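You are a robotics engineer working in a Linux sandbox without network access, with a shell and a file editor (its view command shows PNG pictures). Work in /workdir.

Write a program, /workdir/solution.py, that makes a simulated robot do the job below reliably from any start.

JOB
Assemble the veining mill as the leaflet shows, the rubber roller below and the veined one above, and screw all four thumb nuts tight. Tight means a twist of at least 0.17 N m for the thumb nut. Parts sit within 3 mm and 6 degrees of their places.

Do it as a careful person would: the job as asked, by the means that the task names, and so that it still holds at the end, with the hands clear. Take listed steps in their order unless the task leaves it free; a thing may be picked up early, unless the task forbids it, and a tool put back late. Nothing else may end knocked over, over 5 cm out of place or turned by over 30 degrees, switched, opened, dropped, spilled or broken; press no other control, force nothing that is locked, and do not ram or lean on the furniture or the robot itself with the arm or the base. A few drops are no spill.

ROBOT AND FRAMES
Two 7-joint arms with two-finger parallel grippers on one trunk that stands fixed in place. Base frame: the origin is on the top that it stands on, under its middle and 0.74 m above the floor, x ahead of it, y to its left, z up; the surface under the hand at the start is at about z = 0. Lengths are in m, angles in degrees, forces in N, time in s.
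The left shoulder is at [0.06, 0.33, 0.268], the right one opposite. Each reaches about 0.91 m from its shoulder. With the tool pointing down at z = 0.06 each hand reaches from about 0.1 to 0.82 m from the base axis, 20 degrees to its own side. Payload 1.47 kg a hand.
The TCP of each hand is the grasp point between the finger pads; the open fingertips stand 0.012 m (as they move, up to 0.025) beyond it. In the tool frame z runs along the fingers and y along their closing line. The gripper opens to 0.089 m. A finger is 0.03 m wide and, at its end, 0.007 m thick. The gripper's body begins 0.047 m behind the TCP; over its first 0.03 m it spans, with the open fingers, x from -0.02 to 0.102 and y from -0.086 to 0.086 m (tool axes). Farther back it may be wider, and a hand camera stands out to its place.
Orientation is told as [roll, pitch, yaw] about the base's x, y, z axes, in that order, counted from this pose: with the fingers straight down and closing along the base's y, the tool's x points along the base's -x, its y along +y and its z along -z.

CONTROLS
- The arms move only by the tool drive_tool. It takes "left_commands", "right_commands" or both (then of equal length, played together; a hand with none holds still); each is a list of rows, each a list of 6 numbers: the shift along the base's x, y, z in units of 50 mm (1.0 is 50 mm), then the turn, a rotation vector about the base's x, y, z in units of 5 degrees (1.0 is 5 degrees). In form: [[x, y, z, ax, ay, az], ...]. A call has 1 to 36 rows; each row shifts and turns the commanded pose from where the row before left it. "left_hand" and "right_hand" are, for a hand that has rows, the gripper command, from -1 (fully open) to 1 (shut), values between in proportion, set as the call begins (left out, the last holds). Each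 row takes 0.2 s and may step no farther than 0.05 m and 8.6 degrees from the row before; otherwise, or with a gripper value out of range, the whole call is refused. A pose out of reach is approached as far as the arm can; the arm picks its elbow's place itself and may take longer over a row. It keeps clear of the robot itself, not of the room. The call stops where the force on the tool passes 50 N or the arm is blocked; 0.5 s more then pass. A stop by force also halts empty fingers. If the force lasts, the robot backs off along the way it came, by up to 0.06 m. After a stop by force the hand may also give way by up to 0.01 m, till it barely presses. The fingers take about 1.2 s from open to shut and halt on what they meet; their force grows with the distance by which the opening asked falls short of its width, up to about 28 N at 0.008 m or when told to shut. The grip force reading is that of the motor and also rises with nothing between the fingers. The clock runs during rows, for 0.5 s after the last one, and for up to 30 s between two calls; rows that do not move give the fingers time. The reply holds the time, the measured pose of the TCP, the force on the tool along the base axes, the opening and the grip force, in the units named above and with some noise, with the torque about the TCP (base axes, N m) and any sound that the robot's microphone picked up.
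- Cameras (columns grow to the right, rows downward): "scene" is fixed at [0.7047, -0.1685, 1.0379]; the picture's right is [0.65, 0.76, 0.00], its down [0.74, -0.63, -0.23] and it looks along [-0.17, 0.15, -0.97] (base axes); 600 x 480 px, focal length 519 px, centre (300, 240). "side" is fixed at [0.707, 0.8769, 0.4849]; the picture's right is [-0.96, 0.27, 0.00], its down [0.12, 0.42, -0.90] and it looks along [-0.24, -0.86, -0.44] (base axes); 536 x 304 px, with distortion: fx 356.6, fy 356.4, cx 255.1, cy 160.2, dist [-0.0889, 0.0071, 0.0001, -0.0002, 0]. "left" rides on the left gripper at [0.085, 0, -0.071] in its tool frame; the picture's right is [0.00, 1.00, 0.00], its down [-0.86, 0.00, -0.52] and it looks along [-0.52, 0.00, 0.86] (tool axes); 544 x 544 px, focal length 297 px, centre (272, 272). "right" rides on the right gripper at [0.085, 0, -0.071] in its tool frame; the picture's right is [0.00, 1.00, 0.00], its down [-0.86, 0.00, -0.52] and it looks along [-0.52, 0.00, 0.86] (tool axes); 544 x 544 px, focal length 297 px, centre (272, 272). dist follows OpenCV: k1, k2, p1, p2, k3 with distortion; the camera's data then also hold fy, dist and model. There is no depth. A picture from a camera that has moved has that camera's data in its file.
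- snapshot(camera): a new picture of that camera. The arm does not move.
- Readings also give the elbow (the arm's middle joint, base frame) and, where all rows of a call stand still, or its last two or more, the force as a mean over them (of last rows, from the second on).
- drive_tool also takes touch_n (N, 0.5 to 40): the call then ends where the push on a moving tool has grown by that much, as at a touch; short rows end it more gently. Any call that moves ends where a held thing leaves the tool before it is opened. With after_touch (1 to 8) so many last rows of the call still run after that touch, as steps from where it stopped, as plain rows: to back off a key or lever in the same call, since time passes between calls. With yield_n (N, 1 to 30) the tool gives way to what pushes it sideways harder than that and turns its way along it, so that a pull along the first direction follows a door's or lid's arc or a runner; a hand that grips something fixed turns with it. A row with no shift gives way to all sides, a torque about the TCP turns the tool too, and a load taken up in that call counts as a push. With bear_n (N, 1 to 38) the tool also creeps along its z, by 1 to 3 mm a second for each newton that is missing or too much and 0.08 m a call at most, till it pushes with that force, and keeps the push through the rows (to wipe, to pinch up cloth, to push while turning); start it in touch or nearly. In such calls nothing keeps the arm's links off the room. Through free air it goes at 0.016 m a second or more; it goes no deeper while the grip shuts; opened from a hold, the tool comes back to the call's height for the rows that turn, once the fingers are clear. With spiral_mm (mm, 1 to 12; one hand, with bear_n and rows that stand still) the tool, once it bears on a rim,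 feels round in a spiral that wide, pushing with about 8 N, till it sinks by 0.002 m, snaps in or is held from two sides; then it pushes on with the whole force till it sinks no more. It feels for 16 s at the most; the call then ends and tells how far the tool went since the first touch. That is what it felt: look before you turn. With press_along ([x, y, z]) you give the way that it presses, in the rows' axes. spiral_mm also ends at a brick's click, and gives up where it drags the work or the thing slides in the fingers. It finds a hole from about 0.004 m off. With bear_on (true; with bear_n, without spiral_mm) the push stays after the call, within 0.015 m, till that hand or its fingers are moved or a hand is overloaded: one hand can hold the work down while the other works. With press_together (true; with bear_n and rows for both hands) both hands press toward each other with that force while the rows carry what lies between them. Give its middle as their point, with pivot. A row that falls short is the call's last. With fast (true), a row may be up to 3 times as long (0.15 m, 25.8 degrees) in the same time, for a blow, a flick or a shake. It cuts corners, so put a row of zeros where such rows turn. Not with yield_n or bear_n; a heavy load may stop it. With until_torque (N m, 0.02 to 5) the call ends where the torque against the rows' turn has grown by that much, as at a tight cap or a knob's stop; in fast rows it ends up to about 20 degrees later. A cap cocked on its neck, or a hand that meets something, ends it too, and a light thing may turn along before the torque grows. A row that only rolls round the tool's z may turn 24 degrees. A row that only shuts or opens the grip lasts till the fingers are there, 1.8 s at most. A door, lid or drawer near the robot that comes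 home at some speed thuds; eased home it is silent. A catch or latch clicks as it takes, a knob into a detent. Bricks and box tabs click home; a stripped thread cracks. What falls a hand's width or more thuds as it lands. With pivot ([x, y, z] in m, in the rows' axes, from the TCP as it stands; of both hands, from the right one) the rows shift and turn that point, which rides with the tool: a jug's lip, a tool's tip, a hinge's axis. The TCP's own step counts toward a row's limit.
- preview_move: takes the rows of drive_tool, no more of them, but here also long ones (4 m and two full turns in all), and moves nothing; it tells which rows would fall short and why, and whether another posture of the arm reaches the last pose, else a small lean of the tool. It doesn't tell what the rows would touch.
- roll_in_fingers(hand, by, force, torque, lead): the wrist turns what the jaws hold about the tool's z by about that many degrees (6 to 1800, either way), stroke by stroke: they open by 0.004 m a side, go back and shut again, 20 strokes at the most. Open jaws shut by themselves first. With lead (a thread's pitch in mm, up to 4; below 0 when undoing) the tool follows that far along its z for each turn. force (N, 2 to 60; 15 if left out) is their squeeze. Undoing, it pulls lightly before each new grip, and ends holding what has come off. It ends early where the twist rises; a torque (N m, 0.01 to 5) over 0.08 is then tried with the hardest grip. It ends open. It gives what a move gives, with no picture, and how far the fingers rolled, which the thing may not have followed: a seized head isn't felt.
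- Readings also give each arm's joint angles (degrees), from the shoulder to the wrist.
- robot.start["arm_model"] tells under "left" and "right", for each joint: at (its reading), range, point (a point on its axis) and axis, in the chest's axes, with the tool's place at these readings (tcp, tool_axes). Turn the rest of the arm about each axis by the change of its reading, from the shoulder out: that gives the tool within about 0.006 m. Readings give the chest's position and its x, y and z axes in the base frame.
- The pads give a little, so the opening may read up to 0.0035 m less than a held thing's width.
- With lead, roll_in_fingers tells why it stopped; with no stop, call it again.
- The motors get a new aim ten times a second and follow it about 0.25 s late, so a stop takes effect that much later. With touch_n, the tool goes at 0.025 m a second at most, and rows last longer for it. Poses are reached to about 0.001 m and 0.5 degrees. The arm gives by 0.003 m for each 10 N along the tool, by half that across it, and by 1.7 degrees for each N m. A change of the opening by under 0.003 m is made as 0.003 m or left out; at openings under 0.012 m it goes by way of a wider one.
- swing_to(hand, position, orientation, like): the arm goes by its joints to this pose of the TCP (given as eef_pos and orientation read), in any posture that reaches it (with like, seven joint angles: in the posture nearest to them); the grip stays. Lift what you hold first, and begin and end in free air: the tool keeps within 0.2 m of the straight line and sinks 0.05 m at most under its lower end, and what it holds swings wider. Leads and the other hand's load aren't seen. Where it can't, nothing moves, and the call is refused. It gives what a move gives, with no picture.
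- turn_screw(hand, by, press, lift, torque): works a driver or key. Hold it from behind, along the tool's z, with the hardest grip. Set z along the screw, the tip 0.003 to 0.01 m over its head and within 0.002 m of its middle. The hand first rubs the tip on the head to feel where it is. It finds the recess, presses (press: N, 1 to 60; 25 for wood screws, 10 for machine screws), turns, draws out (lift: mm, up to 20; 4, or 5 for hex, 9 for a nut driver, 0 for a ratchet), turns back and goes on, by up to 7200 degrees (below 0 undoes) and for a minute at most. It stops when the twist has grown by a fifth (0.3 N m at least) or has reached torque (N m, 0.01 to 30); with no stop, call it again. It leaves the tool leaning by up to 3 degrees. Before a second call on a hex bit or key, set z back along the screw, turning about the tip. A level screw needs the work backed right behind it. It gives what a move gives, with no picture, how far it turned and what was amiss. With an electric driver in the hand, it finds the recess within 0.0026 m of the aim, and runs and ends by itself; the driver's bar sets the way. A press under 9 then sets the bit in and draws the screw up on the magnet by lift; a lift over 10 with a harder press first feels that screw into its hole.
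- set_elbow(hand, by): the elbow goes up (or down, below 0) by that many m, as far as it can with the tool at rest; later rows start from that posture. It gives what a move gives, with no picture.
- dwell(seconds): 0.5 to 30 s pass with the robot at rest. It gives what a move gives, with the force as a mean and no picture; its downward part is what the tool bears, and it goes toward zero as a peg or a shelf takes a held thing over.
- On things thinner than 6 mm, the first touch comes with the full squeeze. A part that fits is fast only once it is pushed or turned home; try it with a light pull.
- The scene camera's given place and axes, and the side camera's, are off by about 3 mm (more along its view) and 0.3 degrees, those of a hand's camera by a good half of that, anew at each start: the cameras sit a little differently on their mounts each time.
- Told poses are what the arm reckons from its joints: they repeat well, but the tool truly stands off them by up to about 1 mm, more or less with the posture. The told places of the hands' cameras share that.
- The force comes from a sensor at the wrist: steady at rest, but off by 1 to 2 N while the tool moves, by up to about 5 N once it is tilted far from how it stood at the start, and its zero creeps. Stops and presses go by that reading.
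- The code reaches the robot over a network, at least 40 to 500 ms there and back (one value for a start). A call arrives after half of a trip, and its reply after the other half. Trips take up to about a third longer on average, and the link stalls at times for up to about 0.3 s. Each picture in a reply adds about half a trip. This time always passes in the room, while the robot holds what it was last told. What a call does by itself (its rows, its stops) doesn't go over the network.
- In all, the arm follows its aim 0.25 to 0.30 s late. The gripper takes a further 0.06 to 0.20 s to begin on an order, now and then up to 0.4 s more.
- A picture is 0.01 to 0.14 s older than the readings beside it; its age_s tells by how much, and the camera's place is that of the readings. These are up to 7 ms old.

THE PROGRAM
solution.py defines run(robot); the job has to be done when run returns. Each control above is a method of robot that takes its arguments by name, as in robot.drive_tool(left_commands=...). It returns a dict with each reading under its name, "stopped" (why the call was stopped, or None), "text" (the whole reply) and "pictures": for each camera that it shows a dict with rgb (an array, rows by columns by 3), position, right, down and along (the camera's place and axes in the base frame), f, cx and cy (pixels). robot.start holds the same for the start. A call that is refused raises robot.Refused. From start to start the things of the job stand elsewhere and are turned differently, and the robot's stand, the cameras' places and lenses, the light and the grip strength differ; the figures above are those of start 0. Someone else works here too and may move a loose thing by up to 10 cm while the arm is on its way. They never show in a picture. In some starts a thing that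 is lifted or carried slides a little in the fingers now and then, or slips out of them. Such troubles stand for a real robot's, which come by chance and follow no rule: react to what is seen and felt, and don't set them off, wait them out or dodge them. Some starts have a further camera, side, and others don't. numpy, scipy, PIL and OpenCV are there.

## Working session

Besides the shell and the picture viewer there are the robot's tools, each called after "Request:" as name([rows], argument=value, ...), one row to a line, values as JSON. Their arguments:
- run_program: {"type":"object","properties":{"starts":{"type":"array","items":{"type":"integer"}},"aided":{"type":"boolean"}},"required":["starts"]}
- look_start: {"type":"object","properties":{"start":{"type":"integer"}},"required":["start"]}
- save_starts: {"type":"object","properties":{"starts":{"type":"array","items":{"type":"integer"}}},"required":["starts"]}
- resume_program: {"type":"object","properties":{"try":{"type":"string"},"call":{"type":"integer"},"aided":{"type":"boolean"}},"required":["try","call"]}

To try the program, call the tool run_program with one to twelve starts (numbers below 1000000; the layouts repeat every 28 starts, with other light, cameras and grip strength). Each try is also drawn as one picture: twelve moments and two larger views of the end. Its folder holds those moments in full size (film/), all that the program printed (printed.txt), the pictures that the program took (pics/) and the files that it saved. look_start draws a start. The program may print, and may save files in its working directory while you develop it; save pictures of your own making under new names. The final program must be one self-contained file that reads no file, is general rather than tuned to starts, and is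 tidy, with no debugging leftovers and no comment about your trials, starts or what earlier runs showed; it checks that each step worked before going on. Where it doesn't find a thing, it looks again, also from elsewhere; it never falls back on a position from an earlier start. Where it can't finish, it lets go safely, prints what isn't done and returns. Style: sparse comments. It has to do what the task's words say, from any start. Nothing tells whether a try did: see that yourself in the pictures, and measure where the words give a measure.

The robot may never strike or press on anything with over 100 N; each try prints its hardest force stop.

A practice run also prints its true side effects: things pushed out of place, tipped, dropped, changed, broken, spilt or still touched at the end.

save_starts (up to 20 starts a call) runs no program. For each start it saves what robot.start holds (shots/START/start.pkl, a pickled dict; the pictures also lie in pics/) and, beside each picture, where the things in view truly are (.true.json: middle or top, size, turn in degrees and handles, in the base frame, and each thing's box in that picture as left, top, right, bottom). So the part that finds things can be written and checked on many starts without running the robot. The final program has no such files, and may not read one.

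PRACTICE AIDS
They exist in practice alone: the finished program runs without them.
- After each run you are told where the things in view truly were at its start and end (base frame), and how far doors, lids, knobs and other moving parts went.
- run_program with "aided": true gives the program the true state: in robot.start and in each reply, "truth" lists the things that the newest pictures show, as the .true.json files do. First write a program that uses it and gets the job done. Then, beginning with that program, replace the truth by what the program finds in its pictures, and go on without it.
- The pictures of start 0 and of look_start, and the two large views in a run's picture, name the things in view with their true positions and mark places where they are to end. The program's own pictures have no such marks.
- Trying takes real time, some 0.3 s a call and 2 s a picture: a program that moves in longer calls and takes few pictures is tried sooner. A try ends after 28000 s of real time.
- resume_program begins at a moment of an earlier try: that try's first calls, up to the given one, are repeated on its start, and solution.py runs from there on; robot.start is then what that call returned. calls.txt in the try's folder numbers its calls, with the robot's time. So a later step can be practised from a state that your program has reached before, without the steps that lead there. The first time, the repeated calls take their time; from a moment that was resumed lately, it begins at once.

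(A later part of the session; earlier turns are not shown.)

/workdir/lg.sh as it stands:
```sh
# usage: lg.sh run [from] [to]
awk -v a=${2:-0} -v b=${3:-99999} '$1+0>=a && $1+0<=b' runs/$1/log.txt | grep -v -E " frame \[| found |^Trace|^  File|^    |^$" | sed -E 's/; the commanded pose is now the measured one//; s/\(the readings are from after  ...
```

Request:
run_program(starts=[1,63,95,106])

```text
start 1: the program ran to its end; ended at 1989 s after 889 calls; force stops 0; side effects: none; picture: runs/029_start1/film.png
truly, at the start (base frame, m): feed plate middle [0.626, -0.137, 0.036], turned -62.0 degrees; bottom bearing middle [0.619, 0.334, 0.022], turned -180.0 degrees; middle bearing middle [0.523, 0.379, 0.03], turned 65.0 degrees; top bearing middle [0.346, 0.434, 0.017], turned -150.0 degrees; spring pad middle [0.382, 0.352, 0.015], turned -80.0 degrees; yoke bar middle [0.518, 0.048, 0.014], turned 172.0 degrees; feed plate middle [0.355, 0.265, 0.036], turned 115.0 degrees; bottom bearing middle [0.278, 0.266, 0.02], turned 136.0 degrees; middle bearing middle [0.275, 0.339, 0.026], turned 67.0 degrees; top bearing middle [0.611, 0.219, 0.02], turned 171.0 degrees; spring pad middle [0.451, 0.339, 0.015], turned 101.0 degrees; yoke bar middle [0.298, 0.437, 0.012], turned -12.0 degrees; rubber roller middle [0.535, -0.245, 0.033], turned 90.0 degrees; veined roller middle [0.373, -0.303, 0.033], turned 99.0 degrees; thumb nut middle [0.455, 0.444, 0.012], turned 176.0 degrees; thumb nut middle [0.645, 0.038, 0.009], turned 35.0 degrees
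truly, at the end (base frame, m): feed plate middle [0.469, 0.02, 0.05], turned -90.0 degrees; bottom bearing middle [0.425, -0.038, 0.036], turned 90.0 degrees; middle bearing middle [0.425, -0.038, 0.07], turned 90.0 degrees; top bearing middle [0.425, 0.078, 0.102], turned 90.0 degrees; spring pad middle [0.425, -0.038, 0.112], turned -128.0 degrees; yoke bar middle [0.425, -0.038, 0.123], turned -90.0 degrees; feed plate middle [0.382, 0.02, 0.05], turned 90.0 degrees; bottom bearing middle [0.426, 0.078, 0.036], turned 90.0 degrees; middle bearing middle [0.426, 0.078, 0.07], turned 90.0 degrees; top bearing middle [0.425, -0.038, 0.102], turned 90.0 degrees; spring pad middle [0.425, 0.078, 0.112], turned 59.0 degrees; yoke bar middle [0.426, 0.078, 0.123], turned 90.0 degrees; rubber roller middle [0.426, 0.021, 0.049], turned 90.0 degrees; veined roller middle [0.425, 0.033, 0.091], turned 90.0 degrees; thumb nut middle [0.4, 0.078, 0.135], turned 56.0 degrees; thumb nut middle [0.399, -0.038, 0.135], turned -109.0 degrees
undone []

start 63: the program ran to its end; ended at 1643 s after 696 calls; force stops 0; side effects: none; picture: runs/029_start63/film.png
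truly, at the start (base frame, m): feed plate middle [0.626, -0.023, 0.036], turned 104.0 degrees; bottom bearing middle [0.59, -0.123, 0.022], turned -52.0 degrees; middle bearing middle [0.535, -0.021, 0.03], turned 117.0 degrees; top bearing middle [0.579, 0.265, 0.02], turned -17.0 degrees; spring pad middle [0.31, 0.023, 0.015], turned -18.0 degrees; yoke bar middle [0.448, 0.376, 0.014], turned 178.0 degrees; feed plate middle [0.6, 0.063, 0.036], turned 167.0 degrees; bottom bearing middle [0.336, 0.239, 0.022], turned -53.0 degrees; middle bearing middle [0.547, 0.13, 0.03], turned -9.0 degrees; top bearing middle [0.486, 0.379, 0.02], turned -179.0 degrees; spring pad middle [0.632, 0.326, 0.015], turned 47.0 degrees; yoke bar middle [0.386, 0.441, 0.009], turned 37.0 degrees; rubber roller middle [0.486, -0.324, 0.029], turned -87.0 degrees; veined roller middle [0.415, -0.234, 0.043], turned 90.0 degrees; thumb nut middle [0.517, 0.187, 0.017], turned -138.0 degrees; thumb nut middle [0.448, 0.187, 0.017], turned -58.0 degrees
truly, at the end (base frame, m): feed plate middle [0.381, 0.02, 0.05], turned 90.0 degrees; bottom bearing middle [0.425, 0.078, 0.036], turned -90.0 degrees; middle bearing middle [0.425, 0.078, 0.07], turned 90.0 degrees; top bearing middle [0.424, -0.038, 0.102], turned -90.0 degrees; spring pad middle [0.425, 0.078, 0.112], turned -3.0 degrees; yoke bar middle [0.424, -0.038, 0.123], turned -90.0 degrees; feed plate middle [0.468, 0.02, 0.05], turned -90.0 degrees; bottom bearing middle [0.424, -0.038, 0.036], turned -90.0 degrees; middle bearing middle [0.424, -0.038, 0.07], turned -90.0 degrees; top bearing middle [0.425, 0.078, 0.102], turned 90.0 degrees; spring pad middle [0.424, -0.038, 0.112], turned 56.0 degrees; yoke bar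 middle [0.425, 0.077, 0.123], turned -90.0 degrees; rubber roller middle [0.424, 0.019, 0.049], turned -90.0 degrees; veined roller middle [0.425, 0.033, 0.091], turned 90.0 degrees; thumb nut middle [0.398, -0.038, 0.135], turned 171.0 degrees; thumb nut middle [0.451, 0.078, 0.135], turned 174.0 degrees
undone []

start 95: the program ran to its end; ended at 2114 s after 938 calls; force stops 0; side effects: none; picture: runs/029_start95/film.png
truly, at the start (base frame, m): feed plate middle [0.55, -0.047, 0.036], turned 90.0 degrees; bottom bearing middle [0.633, 0.377, 0.022], turned -50.0 degrees; middle bearing middle [0.595, -0.144, 0.03], turned 22.0 degrees; top bearing middle [0.465, 0.242, 0.02], turned 110.0 degrees; spring pad middle [0.314, 0.094, 0.015], turned 131.0 degrees; yoke bar middle [0.506, 0.437, 0.011], turned 100.0 degrees; feed plate middle [0.61, 0.103, 0.036], turned 53.0 degrees; bottom bearing middle [0.34, 0.168, 0.022], turned -107.0 degrees; middle bearing middle [0.394, 0.243, 0.03], turned -65.0 degrees; top bearing middle [0.439, 0.36, 0.02], turned 172.0 degrees; spring pad middle [0.49, 0.159, 0.015], turned 132.0 degrees; yoke bar middle [0.284, 0.408, 0.013], turned 44.0 degrees; rubber roller middle [0.566, -0.267, 0.029], turned -169.0 degrees; veined roller middle [0.382, -0.28, 0.033], turned 56.0 degrees; thumb nut middle [0.525, 0.299, 0.017], turned -175.0 degrees; thumb nut middle [0.407, 0.182, 0.017], turned 22.0 degrees
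truly, at the end (base frame, m): feed plate middle [0.469, 0.02, 0.05], turned 90.0 degrees; bottom bearing middle [0.425, -0.038, 0.036], turned -90.0 degrees; middle bearing middle [0.425, -0.038, 0.07], turned -90.0 degrees; top bearing middle [0.425, 0.078, 0.102], turned 90.0 degrees; spring pad middle [0.424, -0.038, 0.112], turned -179.0 degrees; yoke bar middle [0.425, -0.038, 0.123], turned -90.0 degrees; feed plate middle [0.381, 0.02, 0.05], turned 90.0 degrees; bottom bearing middle [0.425, 0.078, 0.036], turned -90.0 degrees; middle bearing middle [0.425, 0.078, 0.07], turned -90.0 degrees; top bearing middle [0.425, -0.038, 0.102], turned 90.0 degrees; spring pad middle [0.424, 0.078, 0.112], turned 120.0 degrees; yoke bar middle [0.425, 0.077, 0.123], turned -90.0 degrees; rubber roller middle [0.424, 0.02, 0.049], turned -90.0 degrees; veined roller middle [0.424, 0.032, 0.091], turned 90.0 degrees; thumb nut middle [0.399, -0.038, 0.135], turned 36.0 degrees; thumb nut middle [0.451, -0.038, 0.135], turned -111.0 degrees
solution.py:1578: UserWarning: Gimbal lock detected. Setting third angle to zero since it is not possible to uniquely determine all angles.
  part, plan, direct = self.choose(kind, seat)
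undone []

start 106: the program ran to its end; ended at 1888 s after 750 calls; force stops 0; side effects: none; picture: runs/029_start106/film.png
truly, at the start (base frame, m): feed plate middle [0.334, -0.195, 0.036], turned 56.0 degrees; bottom bearing middle [0.633, 0.061, 0.022], turned -62.0 degrees; middle bearing middle [0.633, -0.023, 0.03], turned 21.0 degrees; top bearing middle [0.562, 0.296, 0.02], turned 38.0 degrees; spring pad middle [0.635, 0.141, 0.015], turned -11.0 degrees; yoke bar middle [0.612, 0.442, 0.009], turned -79.0 degrees; feed plate middle [0.405, 0.2, 0.036], turned 53.0 degrees; bottom bearing middle [0.482, 0.445, 0.017], turned 73.0 degrees; middle bearing middle [0.634, 0.279, 0.03], turned -55.0 degrees; top bearing middle [0.277, 0.304, 0.017], turned 109.0 degrees; spring pad middle [0.307, 0.409, 0.015], turned -123.0 degrees; yoke bar middle [0.449, 0.324, 0.014], turned -102.0 degrees; rubber roller middle [0.553, -0.144, 0.029], turned -31.0 degrees; veined roller middle [0.415, -0.234, 0.043], turned 90.0 degrees; thumb nut middle [0.567, 0.129, 0.017], turned 91.0 degrees; thumb nut middle [0.497, 0.132, 0.017], turned 96.0 degrees
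truly, at the end (base frame, m): feed plate middle [0.381, 0.02, 0.05], turned -90.0 degrees; bottom bearing middle [0.425, -0.038, 0.036], turned -90.0 degrees; middle bearing middle [0.424, 0.078, 0.07], turned 90.0 degrees; top bearing middle [0.424, -0.038, 0.102], turned 90.0 degrees; spring pad middle [0.424, -0.038, 0.112], turned -89.0 degrees; yoke bar middle [0.425, 0.077, 0.123], turned 90.0 degrees; feed plate middle [0.468, 0.02, 0.05], turned 90.0 degrees; bottom bearing middle [0.425, 0.078, 0.036], turned -90.0 degrees; middle bearing middle [0.425, -0.038, 0.07], turned -90.0 degrees; top bearing middle [0.424, 0.078, 0.102], turned 90.0 degrees; spring pad middle [0.424, 0.078, 0.112], turned -170.0 degrees; yoke bar middle [0.425, -0.038, 0.123], turned -90.0 degrees; rubber roller middle [0.425, 0.02, 0.049], turned 90.0 degrees; veined roller middle [0.424, 0.033, 0.091], turned 90.0 degrees; thumb nut middle [0.451, 0.078, 0.135], turned 100.0 degrees; thumb nut middle [0.399, 0.078, 0.135], turned 22.0 degrees
undone []
```

```bash
cd /workdir && for s in 1 63 95 106; do echo "== $s"; grep -E "trouble|STOP|SOUND|again|detour|touch|reach|carry|END" runs/029_start$s/log.txt | cut -c1-230; done
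```

```text
== 1
 159  250.2 seated again [-0.4, 0.0, 1.0, 0.0, 0.6, 0.2] [0.65, 0.65, 0.65, 0.57, 0.55, 0.07, 0.07, 0.07, 0.19, -0.17, -0.21, -0.21, -0.26, -0.31, -0.3, -0.3, -0.27, -0.32, -0.32, -0.28, -0.27, -0.28] <o010>
 182  300.3 SOUND ['heard: thud'] 
 182  300.3 STOP stopped in row 4 (left hand): the held thing left the tool; the commanded pose is now the measured one 
 182  300.3 carry stopped in row 4 (left hand): the held thing left the tool; the commanded pose is now the measured one [418.3, 252.7, 190.0, -179.9, 40.0, 47.0] 0.0 
 182  300.3 trouble the arm was stopped on its way 
 223  373.0 SOUND ['heard: thud'] 
 223  373.0 STOP stopped (right hand): the held thing left the tool; the commanded pose is now the measured one 
 223  373.0 carry stopped (right hand): the held thing left the tool; the commanded pose is now the measured one [468.4, -41.7, 203.4, -179.8, 0.1, 91.3] 0.0 
 223  373.0 trouble the arm was stopped on its way 
 512  874.2 trouble the part is not where it was 
 889 1989.2 END [] 173.243156877 
== 63
 170  290.9 seated again [0.0, -0.8, 1.0, 0.1, -0.4, -0.4] [0.55, 0.55, 0.54, 0.45, 0.04, -0.06, -0.05, -0.04, 0.21, -0.24, -0.25, -0.28, -0.28, -0.29, -0.29, -0.28, -0.28, -0.31, -0.28, -0.31, -0.28, -0.29] <o013>
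 696 1642.5 END [] 140.755082512 
== 95
 166  285.8 seated again [0.5, -0.3, 0.9, 0.1, -0.6, -0.1] [0.6, 0.6, 0.6, 0.38, 0.42, 0.06, 0.05, 0.05, 0.22, -0.16, -0.24, -0.24, -0.24, -0.32, -0.29, -0.29, -0.28, -0.29, -0.32, -0.28, -0.28, -0.26] <o013>
 235  411.7 SOUND ['heard: thud'] 
 235  411.7 STOP stopped (right hand): the held thing left the tool; the commanded pose is now the measured one 
 235  411.7 carry stopped (right hand): the held thing left the tool; the commanded pose is now the measured one [429.0, -72.9, 220.2, -179.3, -0.6, 84.1] 0.0132 
 235  411.7 trouble the arm was stopped on its way 
 365  639.9 seated again [0.2, 0.4, 0.6, 0.8, 0.8, 0.0] [0.58, 0.58, 0.28, 0.27] <o039>
 415  745.5 STOP stopped (left hand): the held thing left the tool; the commanded pose is now the measured one 
 415  745.5 carry stopped (left hand): the held thing left the tool; the commanded pose is now the measured one [428.5, 334.5, 201.6, 180.0, 28.5, -46.2] 0.0 
 415  745.5 trouble the arm was stopped on its way 
 432  772.0 trouble the part is not where it was 
 536 1056.6 SOUND ['heard: thud'] 
 536 1056.6 STOP stopped (left hand): the held thing left the tool; the commanded pose is now the measured one 
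 536 1056.6 carry stopped (left hand): the held thing left the tool; the commanded pose is now the measured one [462.6, 13.0, 195.7, 179.8, 0.3, 17.7] 0.0 
 536 1056.6 trouble the arm was stopped on its way 
 693 1552.0 detour thumb nut 4 ('left', 12.0, [542.8, 85.0, 39.5, -179.1, 39.6, 25.4], [-0.0, -5.5, -15.7, 0.0, -40.0, -90.0], [543.2, 140.1, 39.4, 180.0, -26.0, 84.8]) 
 719 1610.0 detour thumb nut 4 ('left', 10.6, [544.8, 171.6, 37.2, 180.0, 7.9, 117.6], [-0.0, -4.1, -13.7, 0.0, -10.0, -90.0], [560.6, 167.2, 36.8, -180.0, -56.0, -152.4]) 
 747 1665.9 detour thumb nut 4 ('left', 0.0, [549.4, 160.1, 37.4, 180.0, 0.1, 25.1], [-0.0, -16.0, 9.5, -90.0, 90.0, 0.0], [543.1, 158.1, 36.7, 180.0, 0.0, 25.1]) 
 773 1708.3 detour thumb nut 4 ('left', 0.0, [542.9, 157.7, 36.9, 180.0, -0.0, 24.6], [-0.0, -16.0, 9.5, -90.0, 90.0, 0.0], [543.1, 158.1, 36.7, 180.0, 0.0, 24.6]) 
 781 1725.2 STOP stopped in row 11 (left hand): the held thing left the tool; the commanded pose is now the measured one 
 781 1725.2 carry stopped in row 11 (left hand): the held thing left the tool; the commanded pose is now the measured one [543.1, 156.7, 189.3, -179.9, 0.0, 24.2] 0.0 
 781 1725.2 trouble the arm was stopped on its way 
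 793 1741.5 detour thumb nut 4 ('left', 1.2, [545.2, 152.1, 38.7, -180.0, -10.1, -157.9], [-0.0, -17.4, 10.5, 0.0, -80.0, -90.0], [542.1, 157.8, 38.1, 180.0, -10.0, -157.9]) 
 819 1786.8 detour thumb nut 4 ('left', 0.8, [551.5, 156.5, 38.8, 180.0, 9.7, 19.6], [-0.0, -17.4, 2.4, 0.0, 80.0, 90.0], [549.7, 160.7, 38.2, 180.0, 10.0, 19.6]) 
 938 2114.1 END [] 133.615414197 
== 106
 147  274.6 seated again [-0.3, 0.1, 0.4, 0.1, 0.3, -0.5] [0.68, 0.69, 0.69, 0.48, 0.26, 0.05, 0.04, 0.05, 0.19, -0.14, -0.23, -0.25, -0.24, -0.3, -0.3, -0.29, -0.28, -0.31, -0.34, -0.29, -0.25, -0.26] <o010>
 183  353.9 trouble the part is not where it was 
 334  651.6 trouble the part is not where it was 
 750 1887.3 END [] 123.124781935 
```

View /workdir/runs/029_start95/film.png

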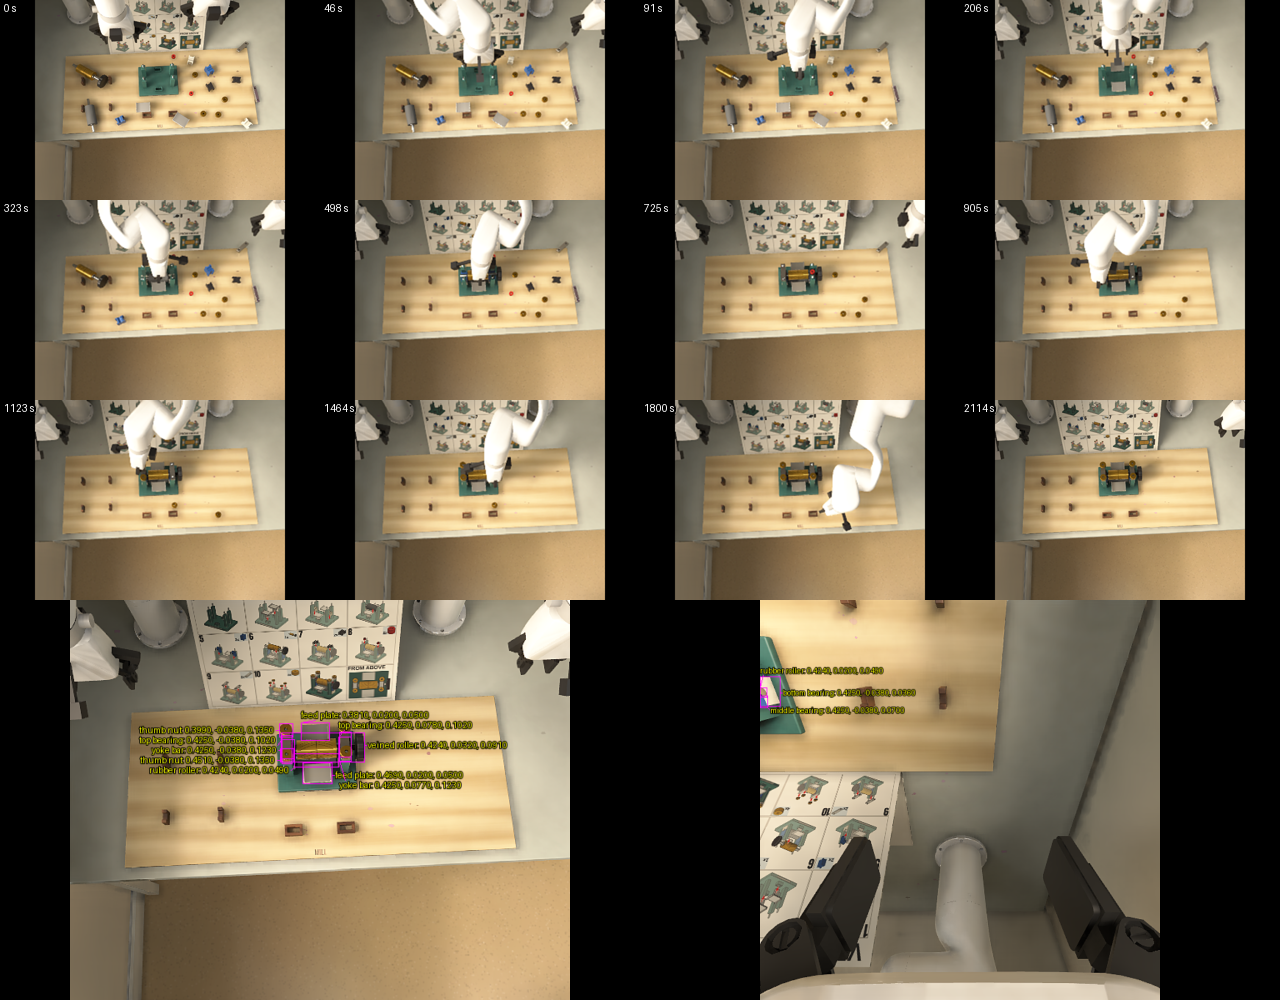

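```bash
cd /workdir && W=200 sh lg.sh 029_start95 520 560 | grep -v stroke; echo ...; W=200 sh lg.sh 029_start95 680 860 | grep -v stroke
```

```text
 527 1040.6 seated [-0.3,-0.1,0.3,0.3,-0.1,-0] 0.66 <o050>
 527 1040.6 ===== thumb nut [-58. 26. 119.] 
 527 1040.6 plan thumb nut True ('left',0.1,0.04,[581.8,200.8,39,180,-0,62],[-0,-0,30,-180,0,-90],[398.4,-38.7,158,-180,-0,-0.1]) 
 532 1046.7 hover [ 0. -0.0006 -0. ] 0.0 0.67 <o051>
 534 1052.2 gripped 0.0244 27.9 [0.4,0,0.1,-0,-0.1,0] [0.6 0.7 0.4] 
 536 1056.6 SOUND ['heard: thud'] 
 536 1056.6 STOP stopped (left hand): the held thing left the tool 
 536 1056.6 carry stopped (left hand): the held thing left the tool [462.6,13,195.7,179.8,0.3,17.7] 0.0 
 536 1056.6 trouble the arm was stopped on its way 
 538 1060.1 plan thumb nut True ('left',0.1,0.04,[525.2,298,39,180,-0,92.9],[-0,-0,30,-180,0,-90],[398.4,-38.7,158,-180,-0,-0.1]) 
 542 1065.6 hover [-0.0003 -0.0003 -0. ] 0.0 0.51 <o052>
 544 1071.0 gripped 0.024 27.9 [-0.6,-0.3,0.6,0,-0,-0] [0.9 0.4 0.4] 
 549 1079.6 in hand [0,0,0] [-0. 0.08 0.18] 0.61 <o053>
 550 1081.7 lag [ 0.6 -0. ] 
 552 1085.7 down False height 6.1 stop 6.0 [ 0.4 -0.4] [-0.2 -0.3] [0. 1.6 3.5] 
...
 693 1552.0 inspect thumb nut [0.5378 0.083 0.0163] 179 0.66 
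 693 1552.0 plan thumb nut False None 
 693 1552.0 detour thumb nut 4 ('left',12,[542.8,85,39.5,-179.1,39.6,25.4],[-0,-5.5,-15.7,0,-40,-90],[543.2,140.1,39.4,180,-26,84.8]) 
 698 1567.6 hover [ 0.0002 0.0001 -0. ] 0.3 0.49 <o058>
 700 1573.1 gripped 0.024 28.3 [-0.5,0.6,-0.9,-0.3,0,-0.1] [ 1.1 1. -0.3] 
 705 1586.6 in hand [-0,5.8,0] [-0. -0.13 0.84] 0.55 <o059>
 706 1590.0 stand False [-1.3,-0.8,0.9,-0.1,-0.2,-0.2] [ 1.3 0.8 -1. ] 
 719 1610.0 inspect thumb nut [0.5463 0.1687 0.0159] 178 0.62 
 719 1610.0 plan thumb nut False None 
 719 1610.0 detour thumb nut 4 ('left',10.6,[544.8,171.6,37.2,180,7.9,117.6],[-0,-4.1,-13.7,0,-10,-90],[560.6,167.2,36.8,-180,-56,-152.4]) 
 724 1618.9 hover [ 0.0003 -0.0005 0. ] 1.0 0.26 <o060>
 726 1624.3 gripped 0.0244 27.6 [0.2,0.2,-0.3,0,0,0.2] [ 1.2 0.5 -0.1] 
 733 1644.0 in hand [-0,-0,0] [0. 0.12 0.76] 0.63 <o061>
 734 1647.8 stand True [-1,-0.5,0.3,0.1,0.3,0] [0.9 0.9 0.3] 
 747 1665.9 inspect thumb nut [0.5512 0.161 0.0214] 90 0.5 
 747 1665.9 plan thumb nut False None 
 747 1665.9 detour thumb nut 4 ('left',0,[549.4,160.1,37.4,180,0.1,25.1],[-0,-16,9.5,-90,90,0],[543.1,158.1,36.7,180,0,25.1]) 
 752 1674.1 hover [-0.0002 -0. -0. ] 0.2 0.59 <o062>
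 754 1679.6 gripped 0.024 27.8 [0.7,0.7,0.2,0.1,0.1,-0.1] [ 1.3 0.6 -0.1] 
 759 1686.2 in hand [-0,-0,-0] [-0. 0. 0.79] 0.58 <o063>
 760 1689.9 stand True [0,1,-0.9,0.1,-0,0.1] [ 1.1 0.7 -0.2] 
 773 1708.3 inspect thumb nut [0.5447 0.1585 0.0209] 90 0.52 
 773 1708.3 plan thumb nut False None 
 773 1708.3 detour thumb nut 4 ('left',0,[542.9,157.7,36.9,180,-0,24.6],[-0,-16,9.5,-90,90,0],[543.1,158.1,36.7,180,0,24.6]) 
 778 1716.9 hover [-0.0002 -0.0004 -0. ] 0.2 0.57 <o064>
 780 1722.3 gripped 0.024 27.9 [0.4,0.5,-0.4,-0,0.2,0.2] [ 1. 0.8 -0.5] 
 781 1725.2 STOP stopped in row 11 (left hand): the held thing left the tool 
 781 1725.2 carry stopped in row 11 (left hand): the held thing left the tool [543.1,156.7,189.3,-179.9,0,24.2] 0.0 
 781 1725.2 trouble the arm was stopped on its way 
 793 1741.5 inspect thumb nut [0.548 0.1532 0.0214] 90 0.51 
 793 1741.5 plan thumb nut False None 
 793 1741.5 detour thumb nut 4 ('left',1.2,[545.2,152.1,38.7,-180,-10.1,-157.9],[-0,-17.4,10.5,0,-80,-90],[542.1,157.8,38.1,180,-10,-157.9]) 
 798 1753.8 hover [ 0.0001 -0. -0. ] 4.0 0.64 <o065>
 800 1759.2 gripped 0.0248 27.8 [-0.6,-0.4,0.5,-0.1,0,0.2] [ 1. 0.6 -0.5] 
 805 1765.9 in hand [-0,-0,0] [-0. 0.1 0.08] 0.68 <o066>
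 806 1769.3 stand True [-0.3,-0.1,-0.7,-0.1,0.1,-0] [ 1.1 0.8 -0.2] 
 819 1786.8 inspect thumb nut [0.5467 0.1548 0.0213] 90 0.54 
 819 1786.8 plan thumb nut False None 
 819 1786.8 detour thumb nut 4 ('left',0.8,[551.5,156.5,38.8,180,9.7,19.6],[-0,-17.4,2.4,0,80,90],[549.7,160.7,38.2,180,10,19.6]) 
 824 1796.1 hover [-0.0003 -0.0001 -0. ] 2.1 0.6 <o067>
 826 1801.5 gripped 0.0244 27.8 [0.2,0.1,0.2,0.1,-0.2,0.2] [ 0.9 0.7 -0.5] 
 831 1808.2 in hand [-0,-0,-0] [-0. 0.08 0.21] 0.58 <o068>
 832 1811.7 stand True [0.1,0.5,-0.6,0.1,-0,-0.2] [ 0.8 0.9 -0.3] 
 845 1829.5 inspect thumb nut [0.5458 0.1586 0.0209] 90 0.51 
 845 1829.5 plan thumb nut False ('left',12.1,0.04,[535.1,159.2,39.5,-168,0.1,-161.8],[-0,-19,17.5,-90,-90,0],[553.8,168.9,35.5,180,-66,-131.9]) 
 850 1841.6 hover [ 0.0001 -0.0003 -0. ] 3.7 0.66 <o069>
 852 1847.0 gripped 0.0248 27.5 [-0.7,0.1,-0.9,0.1,0.2,-0.2] [ 1.5 0.6 -0.3] 
 857 1860.2 in hand [-0,-0,0] [0. 0.1 1.41] 0.66 <o070>
 858 1863.6 stand True [0.1,0.3,-0.4,0.2,0.2,0.1] [1.1 1.5 0.1] 
```

```bash
cd /workdir && for r in runs/0*_start*; do [ -f $r/log.txt ] && grep -B3 -A0 "STOP.*left the tool" $r/log.txt | grep -E "gripped|STOP" | cut -c1-80 | sed "s|^|$r |"; done; W=200 sh lg.sh 029_start95 225 275; W=200 sh lg.sh 029_start95 405 460
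```

```text
runs/019_start1   86  145.7 gripped 0.0581 27.9 [0.1, -0.1, -0.3, 0.2, 0.1, 0.1] [0.1 0.8 0.6] 
runs/019_start1   87  147.4 STOP stopped in row 4 (left hand): the held thing left the tool; the
runs/019_start1  180  340.2 gripped 0.0241 27.8 [-0.5, -0.3, -0.2, -0.2, -0.2, 0.2] [0.5 0.7 0.1
runs/019_start1  181  341.6 STOP stopped in row 4 (left hand): the held thing left the tool; the
runs/019_start21   92  163.9 gripped 0.058 24.6 [-0.2, -0.3, 0.0, 0.0, 0.1, -0.2] [-0.1  0.1  0. 
runs/019_start21   93  165.6 STOP stopped in row 4 (left hand): the held thing left the tool; the
runs/024_start1   89  144.9 gripped 0.0581 27.3 [0.4, 0.2, -0.4, -0.0, -0.2, -0.1] [ 0.2  0.2 -0
runs/024_start1   90  146.8 STOP stopped in row 6 (right hand): the held thing left the tool; th
runs/024_start1  378  570.9 gripped 0.0241 28.4 [-0.6, -0.0, -0.6, -0.2, -0.0, 0.0] [-0.5 -0.4  
runs/024_start1  379  573.0 STOP stopped in row 9 (right hand): the held thing left the tool; th
runs/024_start21   89  147.8 gripped 0.058 25.2 [0.3, -0.1, -0.2, -0.0, -0.1, -0.2] [-0.3  0.3  0
runs/024_start21   90  149.2 STOP stopped in row 5 (right hand): the held thing left the tool; th
runs/024_start59  481 1281.8 gripped 0.0248 27.9 [0.0, -0.0, 0.3, 0.1, 0.0, -0.1] [-0.8  0.3 -0.3
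runs/024_start59  482 1284.9 STOP stopped in row 11 (left hand): the held thing left the tool; th
runs/029_start1  179  294.4 gripped 0.0245 27.7 [0.5, 0.1, -0.6, 0.1, -0.1, 0.2] [ 0.6  0.  -0.1
runs/029_start1  182  300.3 STOP stopped in row 4 (left hand): the held thing left the tool; the
runs/029_start1  221  368.5 gripped 0.0401 27.0 [0.1, -0.1, 0.4, -0.1, -0.2, -0.1] [ 0.8 -0.4 -0
runs/029_start1  223  373.0 STOP stopped (right hand): the held thing left the tool; the command
runs/029_start95  233  407.2 gripped 0.0396 27.7 [0.1, 0.9, 0.0, 0.1, 0.2, 0.0] [ 0.2 -0.2 -0.1] 
runs/029_start95  235  411.7 STOP stopped (right hand): the held thing left the tool; the command
runs/029_start95  413  740.7 gripped 0.0184 28.5 [-0.1, 0.4, 0.8, -0.1, -0.1, 0.0] [-2.1  0.4  3.
runs/029_start95  415  745.5 STOP stopped (left hand): the held thing left the tool; the commande
runs/029_start95  534 1052.2 gripped 0.0244 27.9 [0.4, 0.0, 0.1, -0.0, -0.1, 0.0] [0.6 0.7 0.4] 
runs/029_start95  536 1056.6 STOP stopped (left hand): the held thing left the tool; the commande
runs/029_start95  780 1722.3 gripped 0.024 27.9 [0.4, 0.5, -0.4, -0.0, 0.2, 0.2] [ 1.   0.8 -0.5]
runs/029_start95  781 1725.2 STOP stopped in row 11 (left hand): the held thing left the tool; th
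 225 390.0 seated [-0.4,-0.3,0.5,0,-0,-0] 0.43 <o022>
 225 390.0 ===== veined roller [ 0. 0. 82.] 
 225 390.0 plan veined roller True ('right',8.3,0.056,[361.6,-310.3,45.8,180,-4.4,56.4],[-23,0,16.1,180,0,-0],[424.5,-3.7,106.6,180,-0,89.9]) 
 231 401.3 hover [ 0.0004 -0. 0. ] 0.2 0.41 <o023>
 233 407.2 gripped 0.0396 27.7 [0.1,0.9,0,0.1,0.2,0] [ 0.2 -0.2 -0.1] 
 235 411.7 SOUND ['heard: thud'] 
 235 411.7 STOP stopped (right hand): the held thing left the tool 
 235 411.7 carry stopped (right hand): the held thing left the tool [429,-72.9,220.2,-179.3,-0.6,84.1] 0.0132 
 235 411.7 trouble the arm was stopped on its way 
 259 458.8 inspect veined roller [ 0.5339 -0.0284 0.0326] 5 0.48 
 259 458.8 plan veined roller True ('left',1.1,0.056,[540.1,-18.8,51.2,180,-0.1,57.1],[1.7,0,19.5,180,-5,180],[424.6,21,110,-180,-5,-90.1]) 
 264 474.5 hover [-0.0004 -0.0002 0. ] 0.1 0.46 <o024>
 266 481.3 gripped 0.0396 27.8 [-0.3,0.2,-0.7,-0.1,-0.2,0.2] [ 0.2 0.8 -0.2] 
 271 490.3 in hand [0,0.4,-0.1] [ 0.14 0.13 -0.58] 0.6 <o025>
 272 492.4 lag [-0. 0.3] 
 274 497.7 down False height 0.0 stop 0.0 [ 0.3 -0.4] [ 0.4 -0.7] [0.7 0.2 0.2] 
 406 712.3 inspect yoke bar [0.2836 0.4079 0.0125] 19 0.41 
 406 712.3 plan yoke bar False ('left',14.7,0.034,[285.1,397.4,35.6,-163,27.7,-38.1],[-0,-13,26.3,180,40,-90],[431,333.3,44.9,180,28,-46.2]) 
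 411 735.3 hover [ 0.0001 0.0008 -0. ] 0.2 0.58 <o043>
 413 740.7 gripped 0.0184 28.5 [-0.1,0.4,0.8,-0.1,-0.1,0] [-2.1 0.4 3.3] 
 415 745.5 STOP stopped (left hand): the held thing left the tool 
 415 745.5 carry stopped (left hand): the held thing left the tool [428.5,334.5,201.6,180,28.5,-46.2] 0.0 
 415 745.5 trouble the arm was stopped on its way 
 427 760.5 inspect yoke bar [0.4148 0.3424 0.0131] 0 0.49 
 427 760.5 plan yoke bar True ('left',0.3,0.034,[414.8,342.4,36.5,180,0,-75.2],[-0,-0,27.5,-180,0,-90],[424.7,77.3,146.5,-180,-0,-0.1]) 
 432 772.0 hover [ 0.0001 -0.0002 -0. ] 0.2 0.22 <o044>
 432 772.0 trouble the part is not where it was 
 443 786.5 inspect yoke bar [0.4152 0.3427 0.0133] 2 0.47 
 443 786.5 plan yoke bar True ('left',0.2,0.034,[415.2,342.7,36.5,-180,0,104.7],[-0,-0,27.5,-180,0,-90],[424.7,77.3,146.5,-180,-0,-0.1]) 
 448 794.9 hover [ 0.0002 -0.0004 -0. ] 0.0 0.54 <o045>
 450 800.3 gripped 0.018 27.8 [-0.3,-0.5,0.4,0.1,0.1,0.1] [ 0.5 0.5 -0.2] 
 455 807.6 in hand [-0,-0,-0] [-0. -0.01 0.45] 0.19 <o046>
 456 809.5 lag [0.1 0.2] 
 458 814.0 down False height 0.2 stop 0.0 [ 0.7 -0.1] [ 0.6 -0.2] [-1.3 1.5 3.8] 
```

```bash
cd /workdir && W=200 sh lg.sh 029_start1 170 300; for s in 1 63 95 106; do echo $s; grep -c gripped runs/029_start$s/log.txt; grep "in hand" runs/029_start$s/log.txt | awk '{$1="";$2="";print}' | cut -c1-70 | awk '{ if ($0 ~ /[ \[][2-9]\.[0-9]+ *\]/) print}'; done
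```

```text
 172 270.4 inspect bottom bearing [0.2785 0.2669 0.0206] 23 0.65 
 172 270.4 plan bottom bearing False ('left',5.6,0.04,[280.9,280.9,45.3,160.7,23.5,38.7],[0,18.3,34.8,180,40,90],[418.4,253.2,43.8,180,40,46.7]) 
 177 289.4 hover [ 0.0006 0.0013 -0. ] 0.7 0.55 <o011>
 179 294.4 gripped 0.0245 27.7 [0.5,0.1,-0.6,0.1,-0.1,0.2] [ 0.6 0. -0.1] 
 182 300.3 SOUND ['heard: thud'] 
 182 300.3 STOP stopped in row 4 (left hand): the held thing left the tool 
 182 300.3 carry stopped in row 4 (left hand): the held thing left the tool [418.3,252.7,190,-179.9,40,47] 0.0 
 182 300.3 trouble the arm was stopped on its way 
 194 316.2 inspect bottom bearing [0.419 0.2539 0.0224] 0 0.58 
 194 316.2 plan bottom bearing True ('left',8.7,0.04,[419,253.9,50,-180,-0,37.7],[-0,-0,41,-180,0,-90],[425.9,77.9,97.9,-180,-0,0]) 
 199 328.4 hover [ 0. -0. 0.] 0.1 0.62 <o012>
 201 333.3 gripped 0.0241 28.0 [0.4,0.7,0.4,-0.2,0.1,0.2] [0.3 0.6 0.2] 
 206 340.9 in hand [0,0,-0] [ 0. 0.22 -0.25] 0.45 <o013>
 207 342.7 lag [-0.1 -0.3] 
 209 349.0 down False height 34.1 stop 34.5 [-0.3 -0.2] [-0.3 0.2] [0.4 0.7 0.1] 
 213 352.8 seated [-0,-0.2,1.6,0,0.4,-0.5] 0.62 <o014>
 213 352.8 ===== rubber roller [ 0. 0. 40.] 
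 213 352.8 plan rubber roller True ('right',6.8,0.056,[535.1,-245.4,53.5,180,0.3,90.1],[0,-0,20.1,180,0,-0],[426,19.9,95.4,180,-0,90]) 
 219 362.8 hover [-0.0001 0.0006 -0. ] 0.1 0.43 <o015>
 221 368.5 gripped 0.0401 27.0 [0.1,-0.1,0.4,-0.1,-0.2,-0.1] [ 0.8 -0.4 -0.1] 
 223 373.0 SOUND ['heard: thud'] 
 223 373.0 STOP stopped (right hand): the held thing left the tool 
 223 373.0 carry stopped (right hand): the held thing left the tool [468.4,-41.7,203.4,-179.8,0.1,91.3] 0.0 
 223 373.0 trouble the arm was stopped on its way 
 248 413.3 inspect rubber roller [ 0.4853 -0.134 0.0285] 0 0.5 
 248 413.3 plan rubber roller True ('right',6.7,0.056,[485.3,-133.9,48.6,-180,0.1,89.4],[-0,0,20.1,180,0,180],[426,19.9,95.4,180,-0,90]) 
 253 424.2 hover [-0.0002 -0.0003 0. ] 0.1 0.56 <o016>
 255 430.4 gripped 0.0401 27.3 [-0.4,0,0.5,-0,0.1,-0.1] [-0.1 -0.1 0.4] 
 260 436.7 in hand [-0,-0.1,0.2] [ 0.05 -0.19 -0.16] 0.49 <o017>
 261 438.7 lag [-0.1 0.2] 
 263 444.3 down False height 26.1 stop 26.8 [-0.4 0.1] [-0.3 -0.1] [ 0. 0.4 -2.5] 
 267 448.2 seated [-0.6,0.4,0,0,-0.3,-0] 0.5 <o018>
 267 448.2 ===== middle bearing [-58. 0. 40.] 
 267 448.2 plan middle bearing True ('left',0.2,0.04,[523,380.1,63,180,-0,-25.2],[-0,-0,54,-180,0,-90],[426,-38.1,102.5,-180,-0,0]) 
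 273 456.0 hover [ 0.0003 -0.0004 -0. ] 0.0 0.62 <o019>
 275 461.1 gripped 0.0241 27.9 [0.5,-0,0.5,0,-0.1,-0] [ 0.6 0.7 -0.2] 
 280 468.3 in hand [0,0,-0] [-0.01 0.22 0.12] 0.58 <o020>
 281 470.1 lag [-0.6 -0. ] 
 283 476.9 down False height 0.4 stop 0.0 [-0.3 -0.1] [ 0.2 -0.1] [-1.9 2.2 4.2] 
 287 480.7 seated [-0.3,-0.4,0.3,0.1,-0,0.4] 0.39 <o021>
 287 480.7 ===== middle bearing [58. 0. 40.] 
 298 496.0 inspect middle bearing [0.2754 0.3397 0.0261] 20 0.56 
 298 496.0 plan middle bearing False ('left',2.3,0.04,[280.9,337.4,60.7,-180,9.7,-23],[0,17.6,51.5,180,30,90],[422,253,60.5,180,30,-23]) 
1
24
63
19
95
28
  in hand [-0.0, 0.0, -0.0] [-0. 0.22 2.62] 0.45 <o011>
106
20
```

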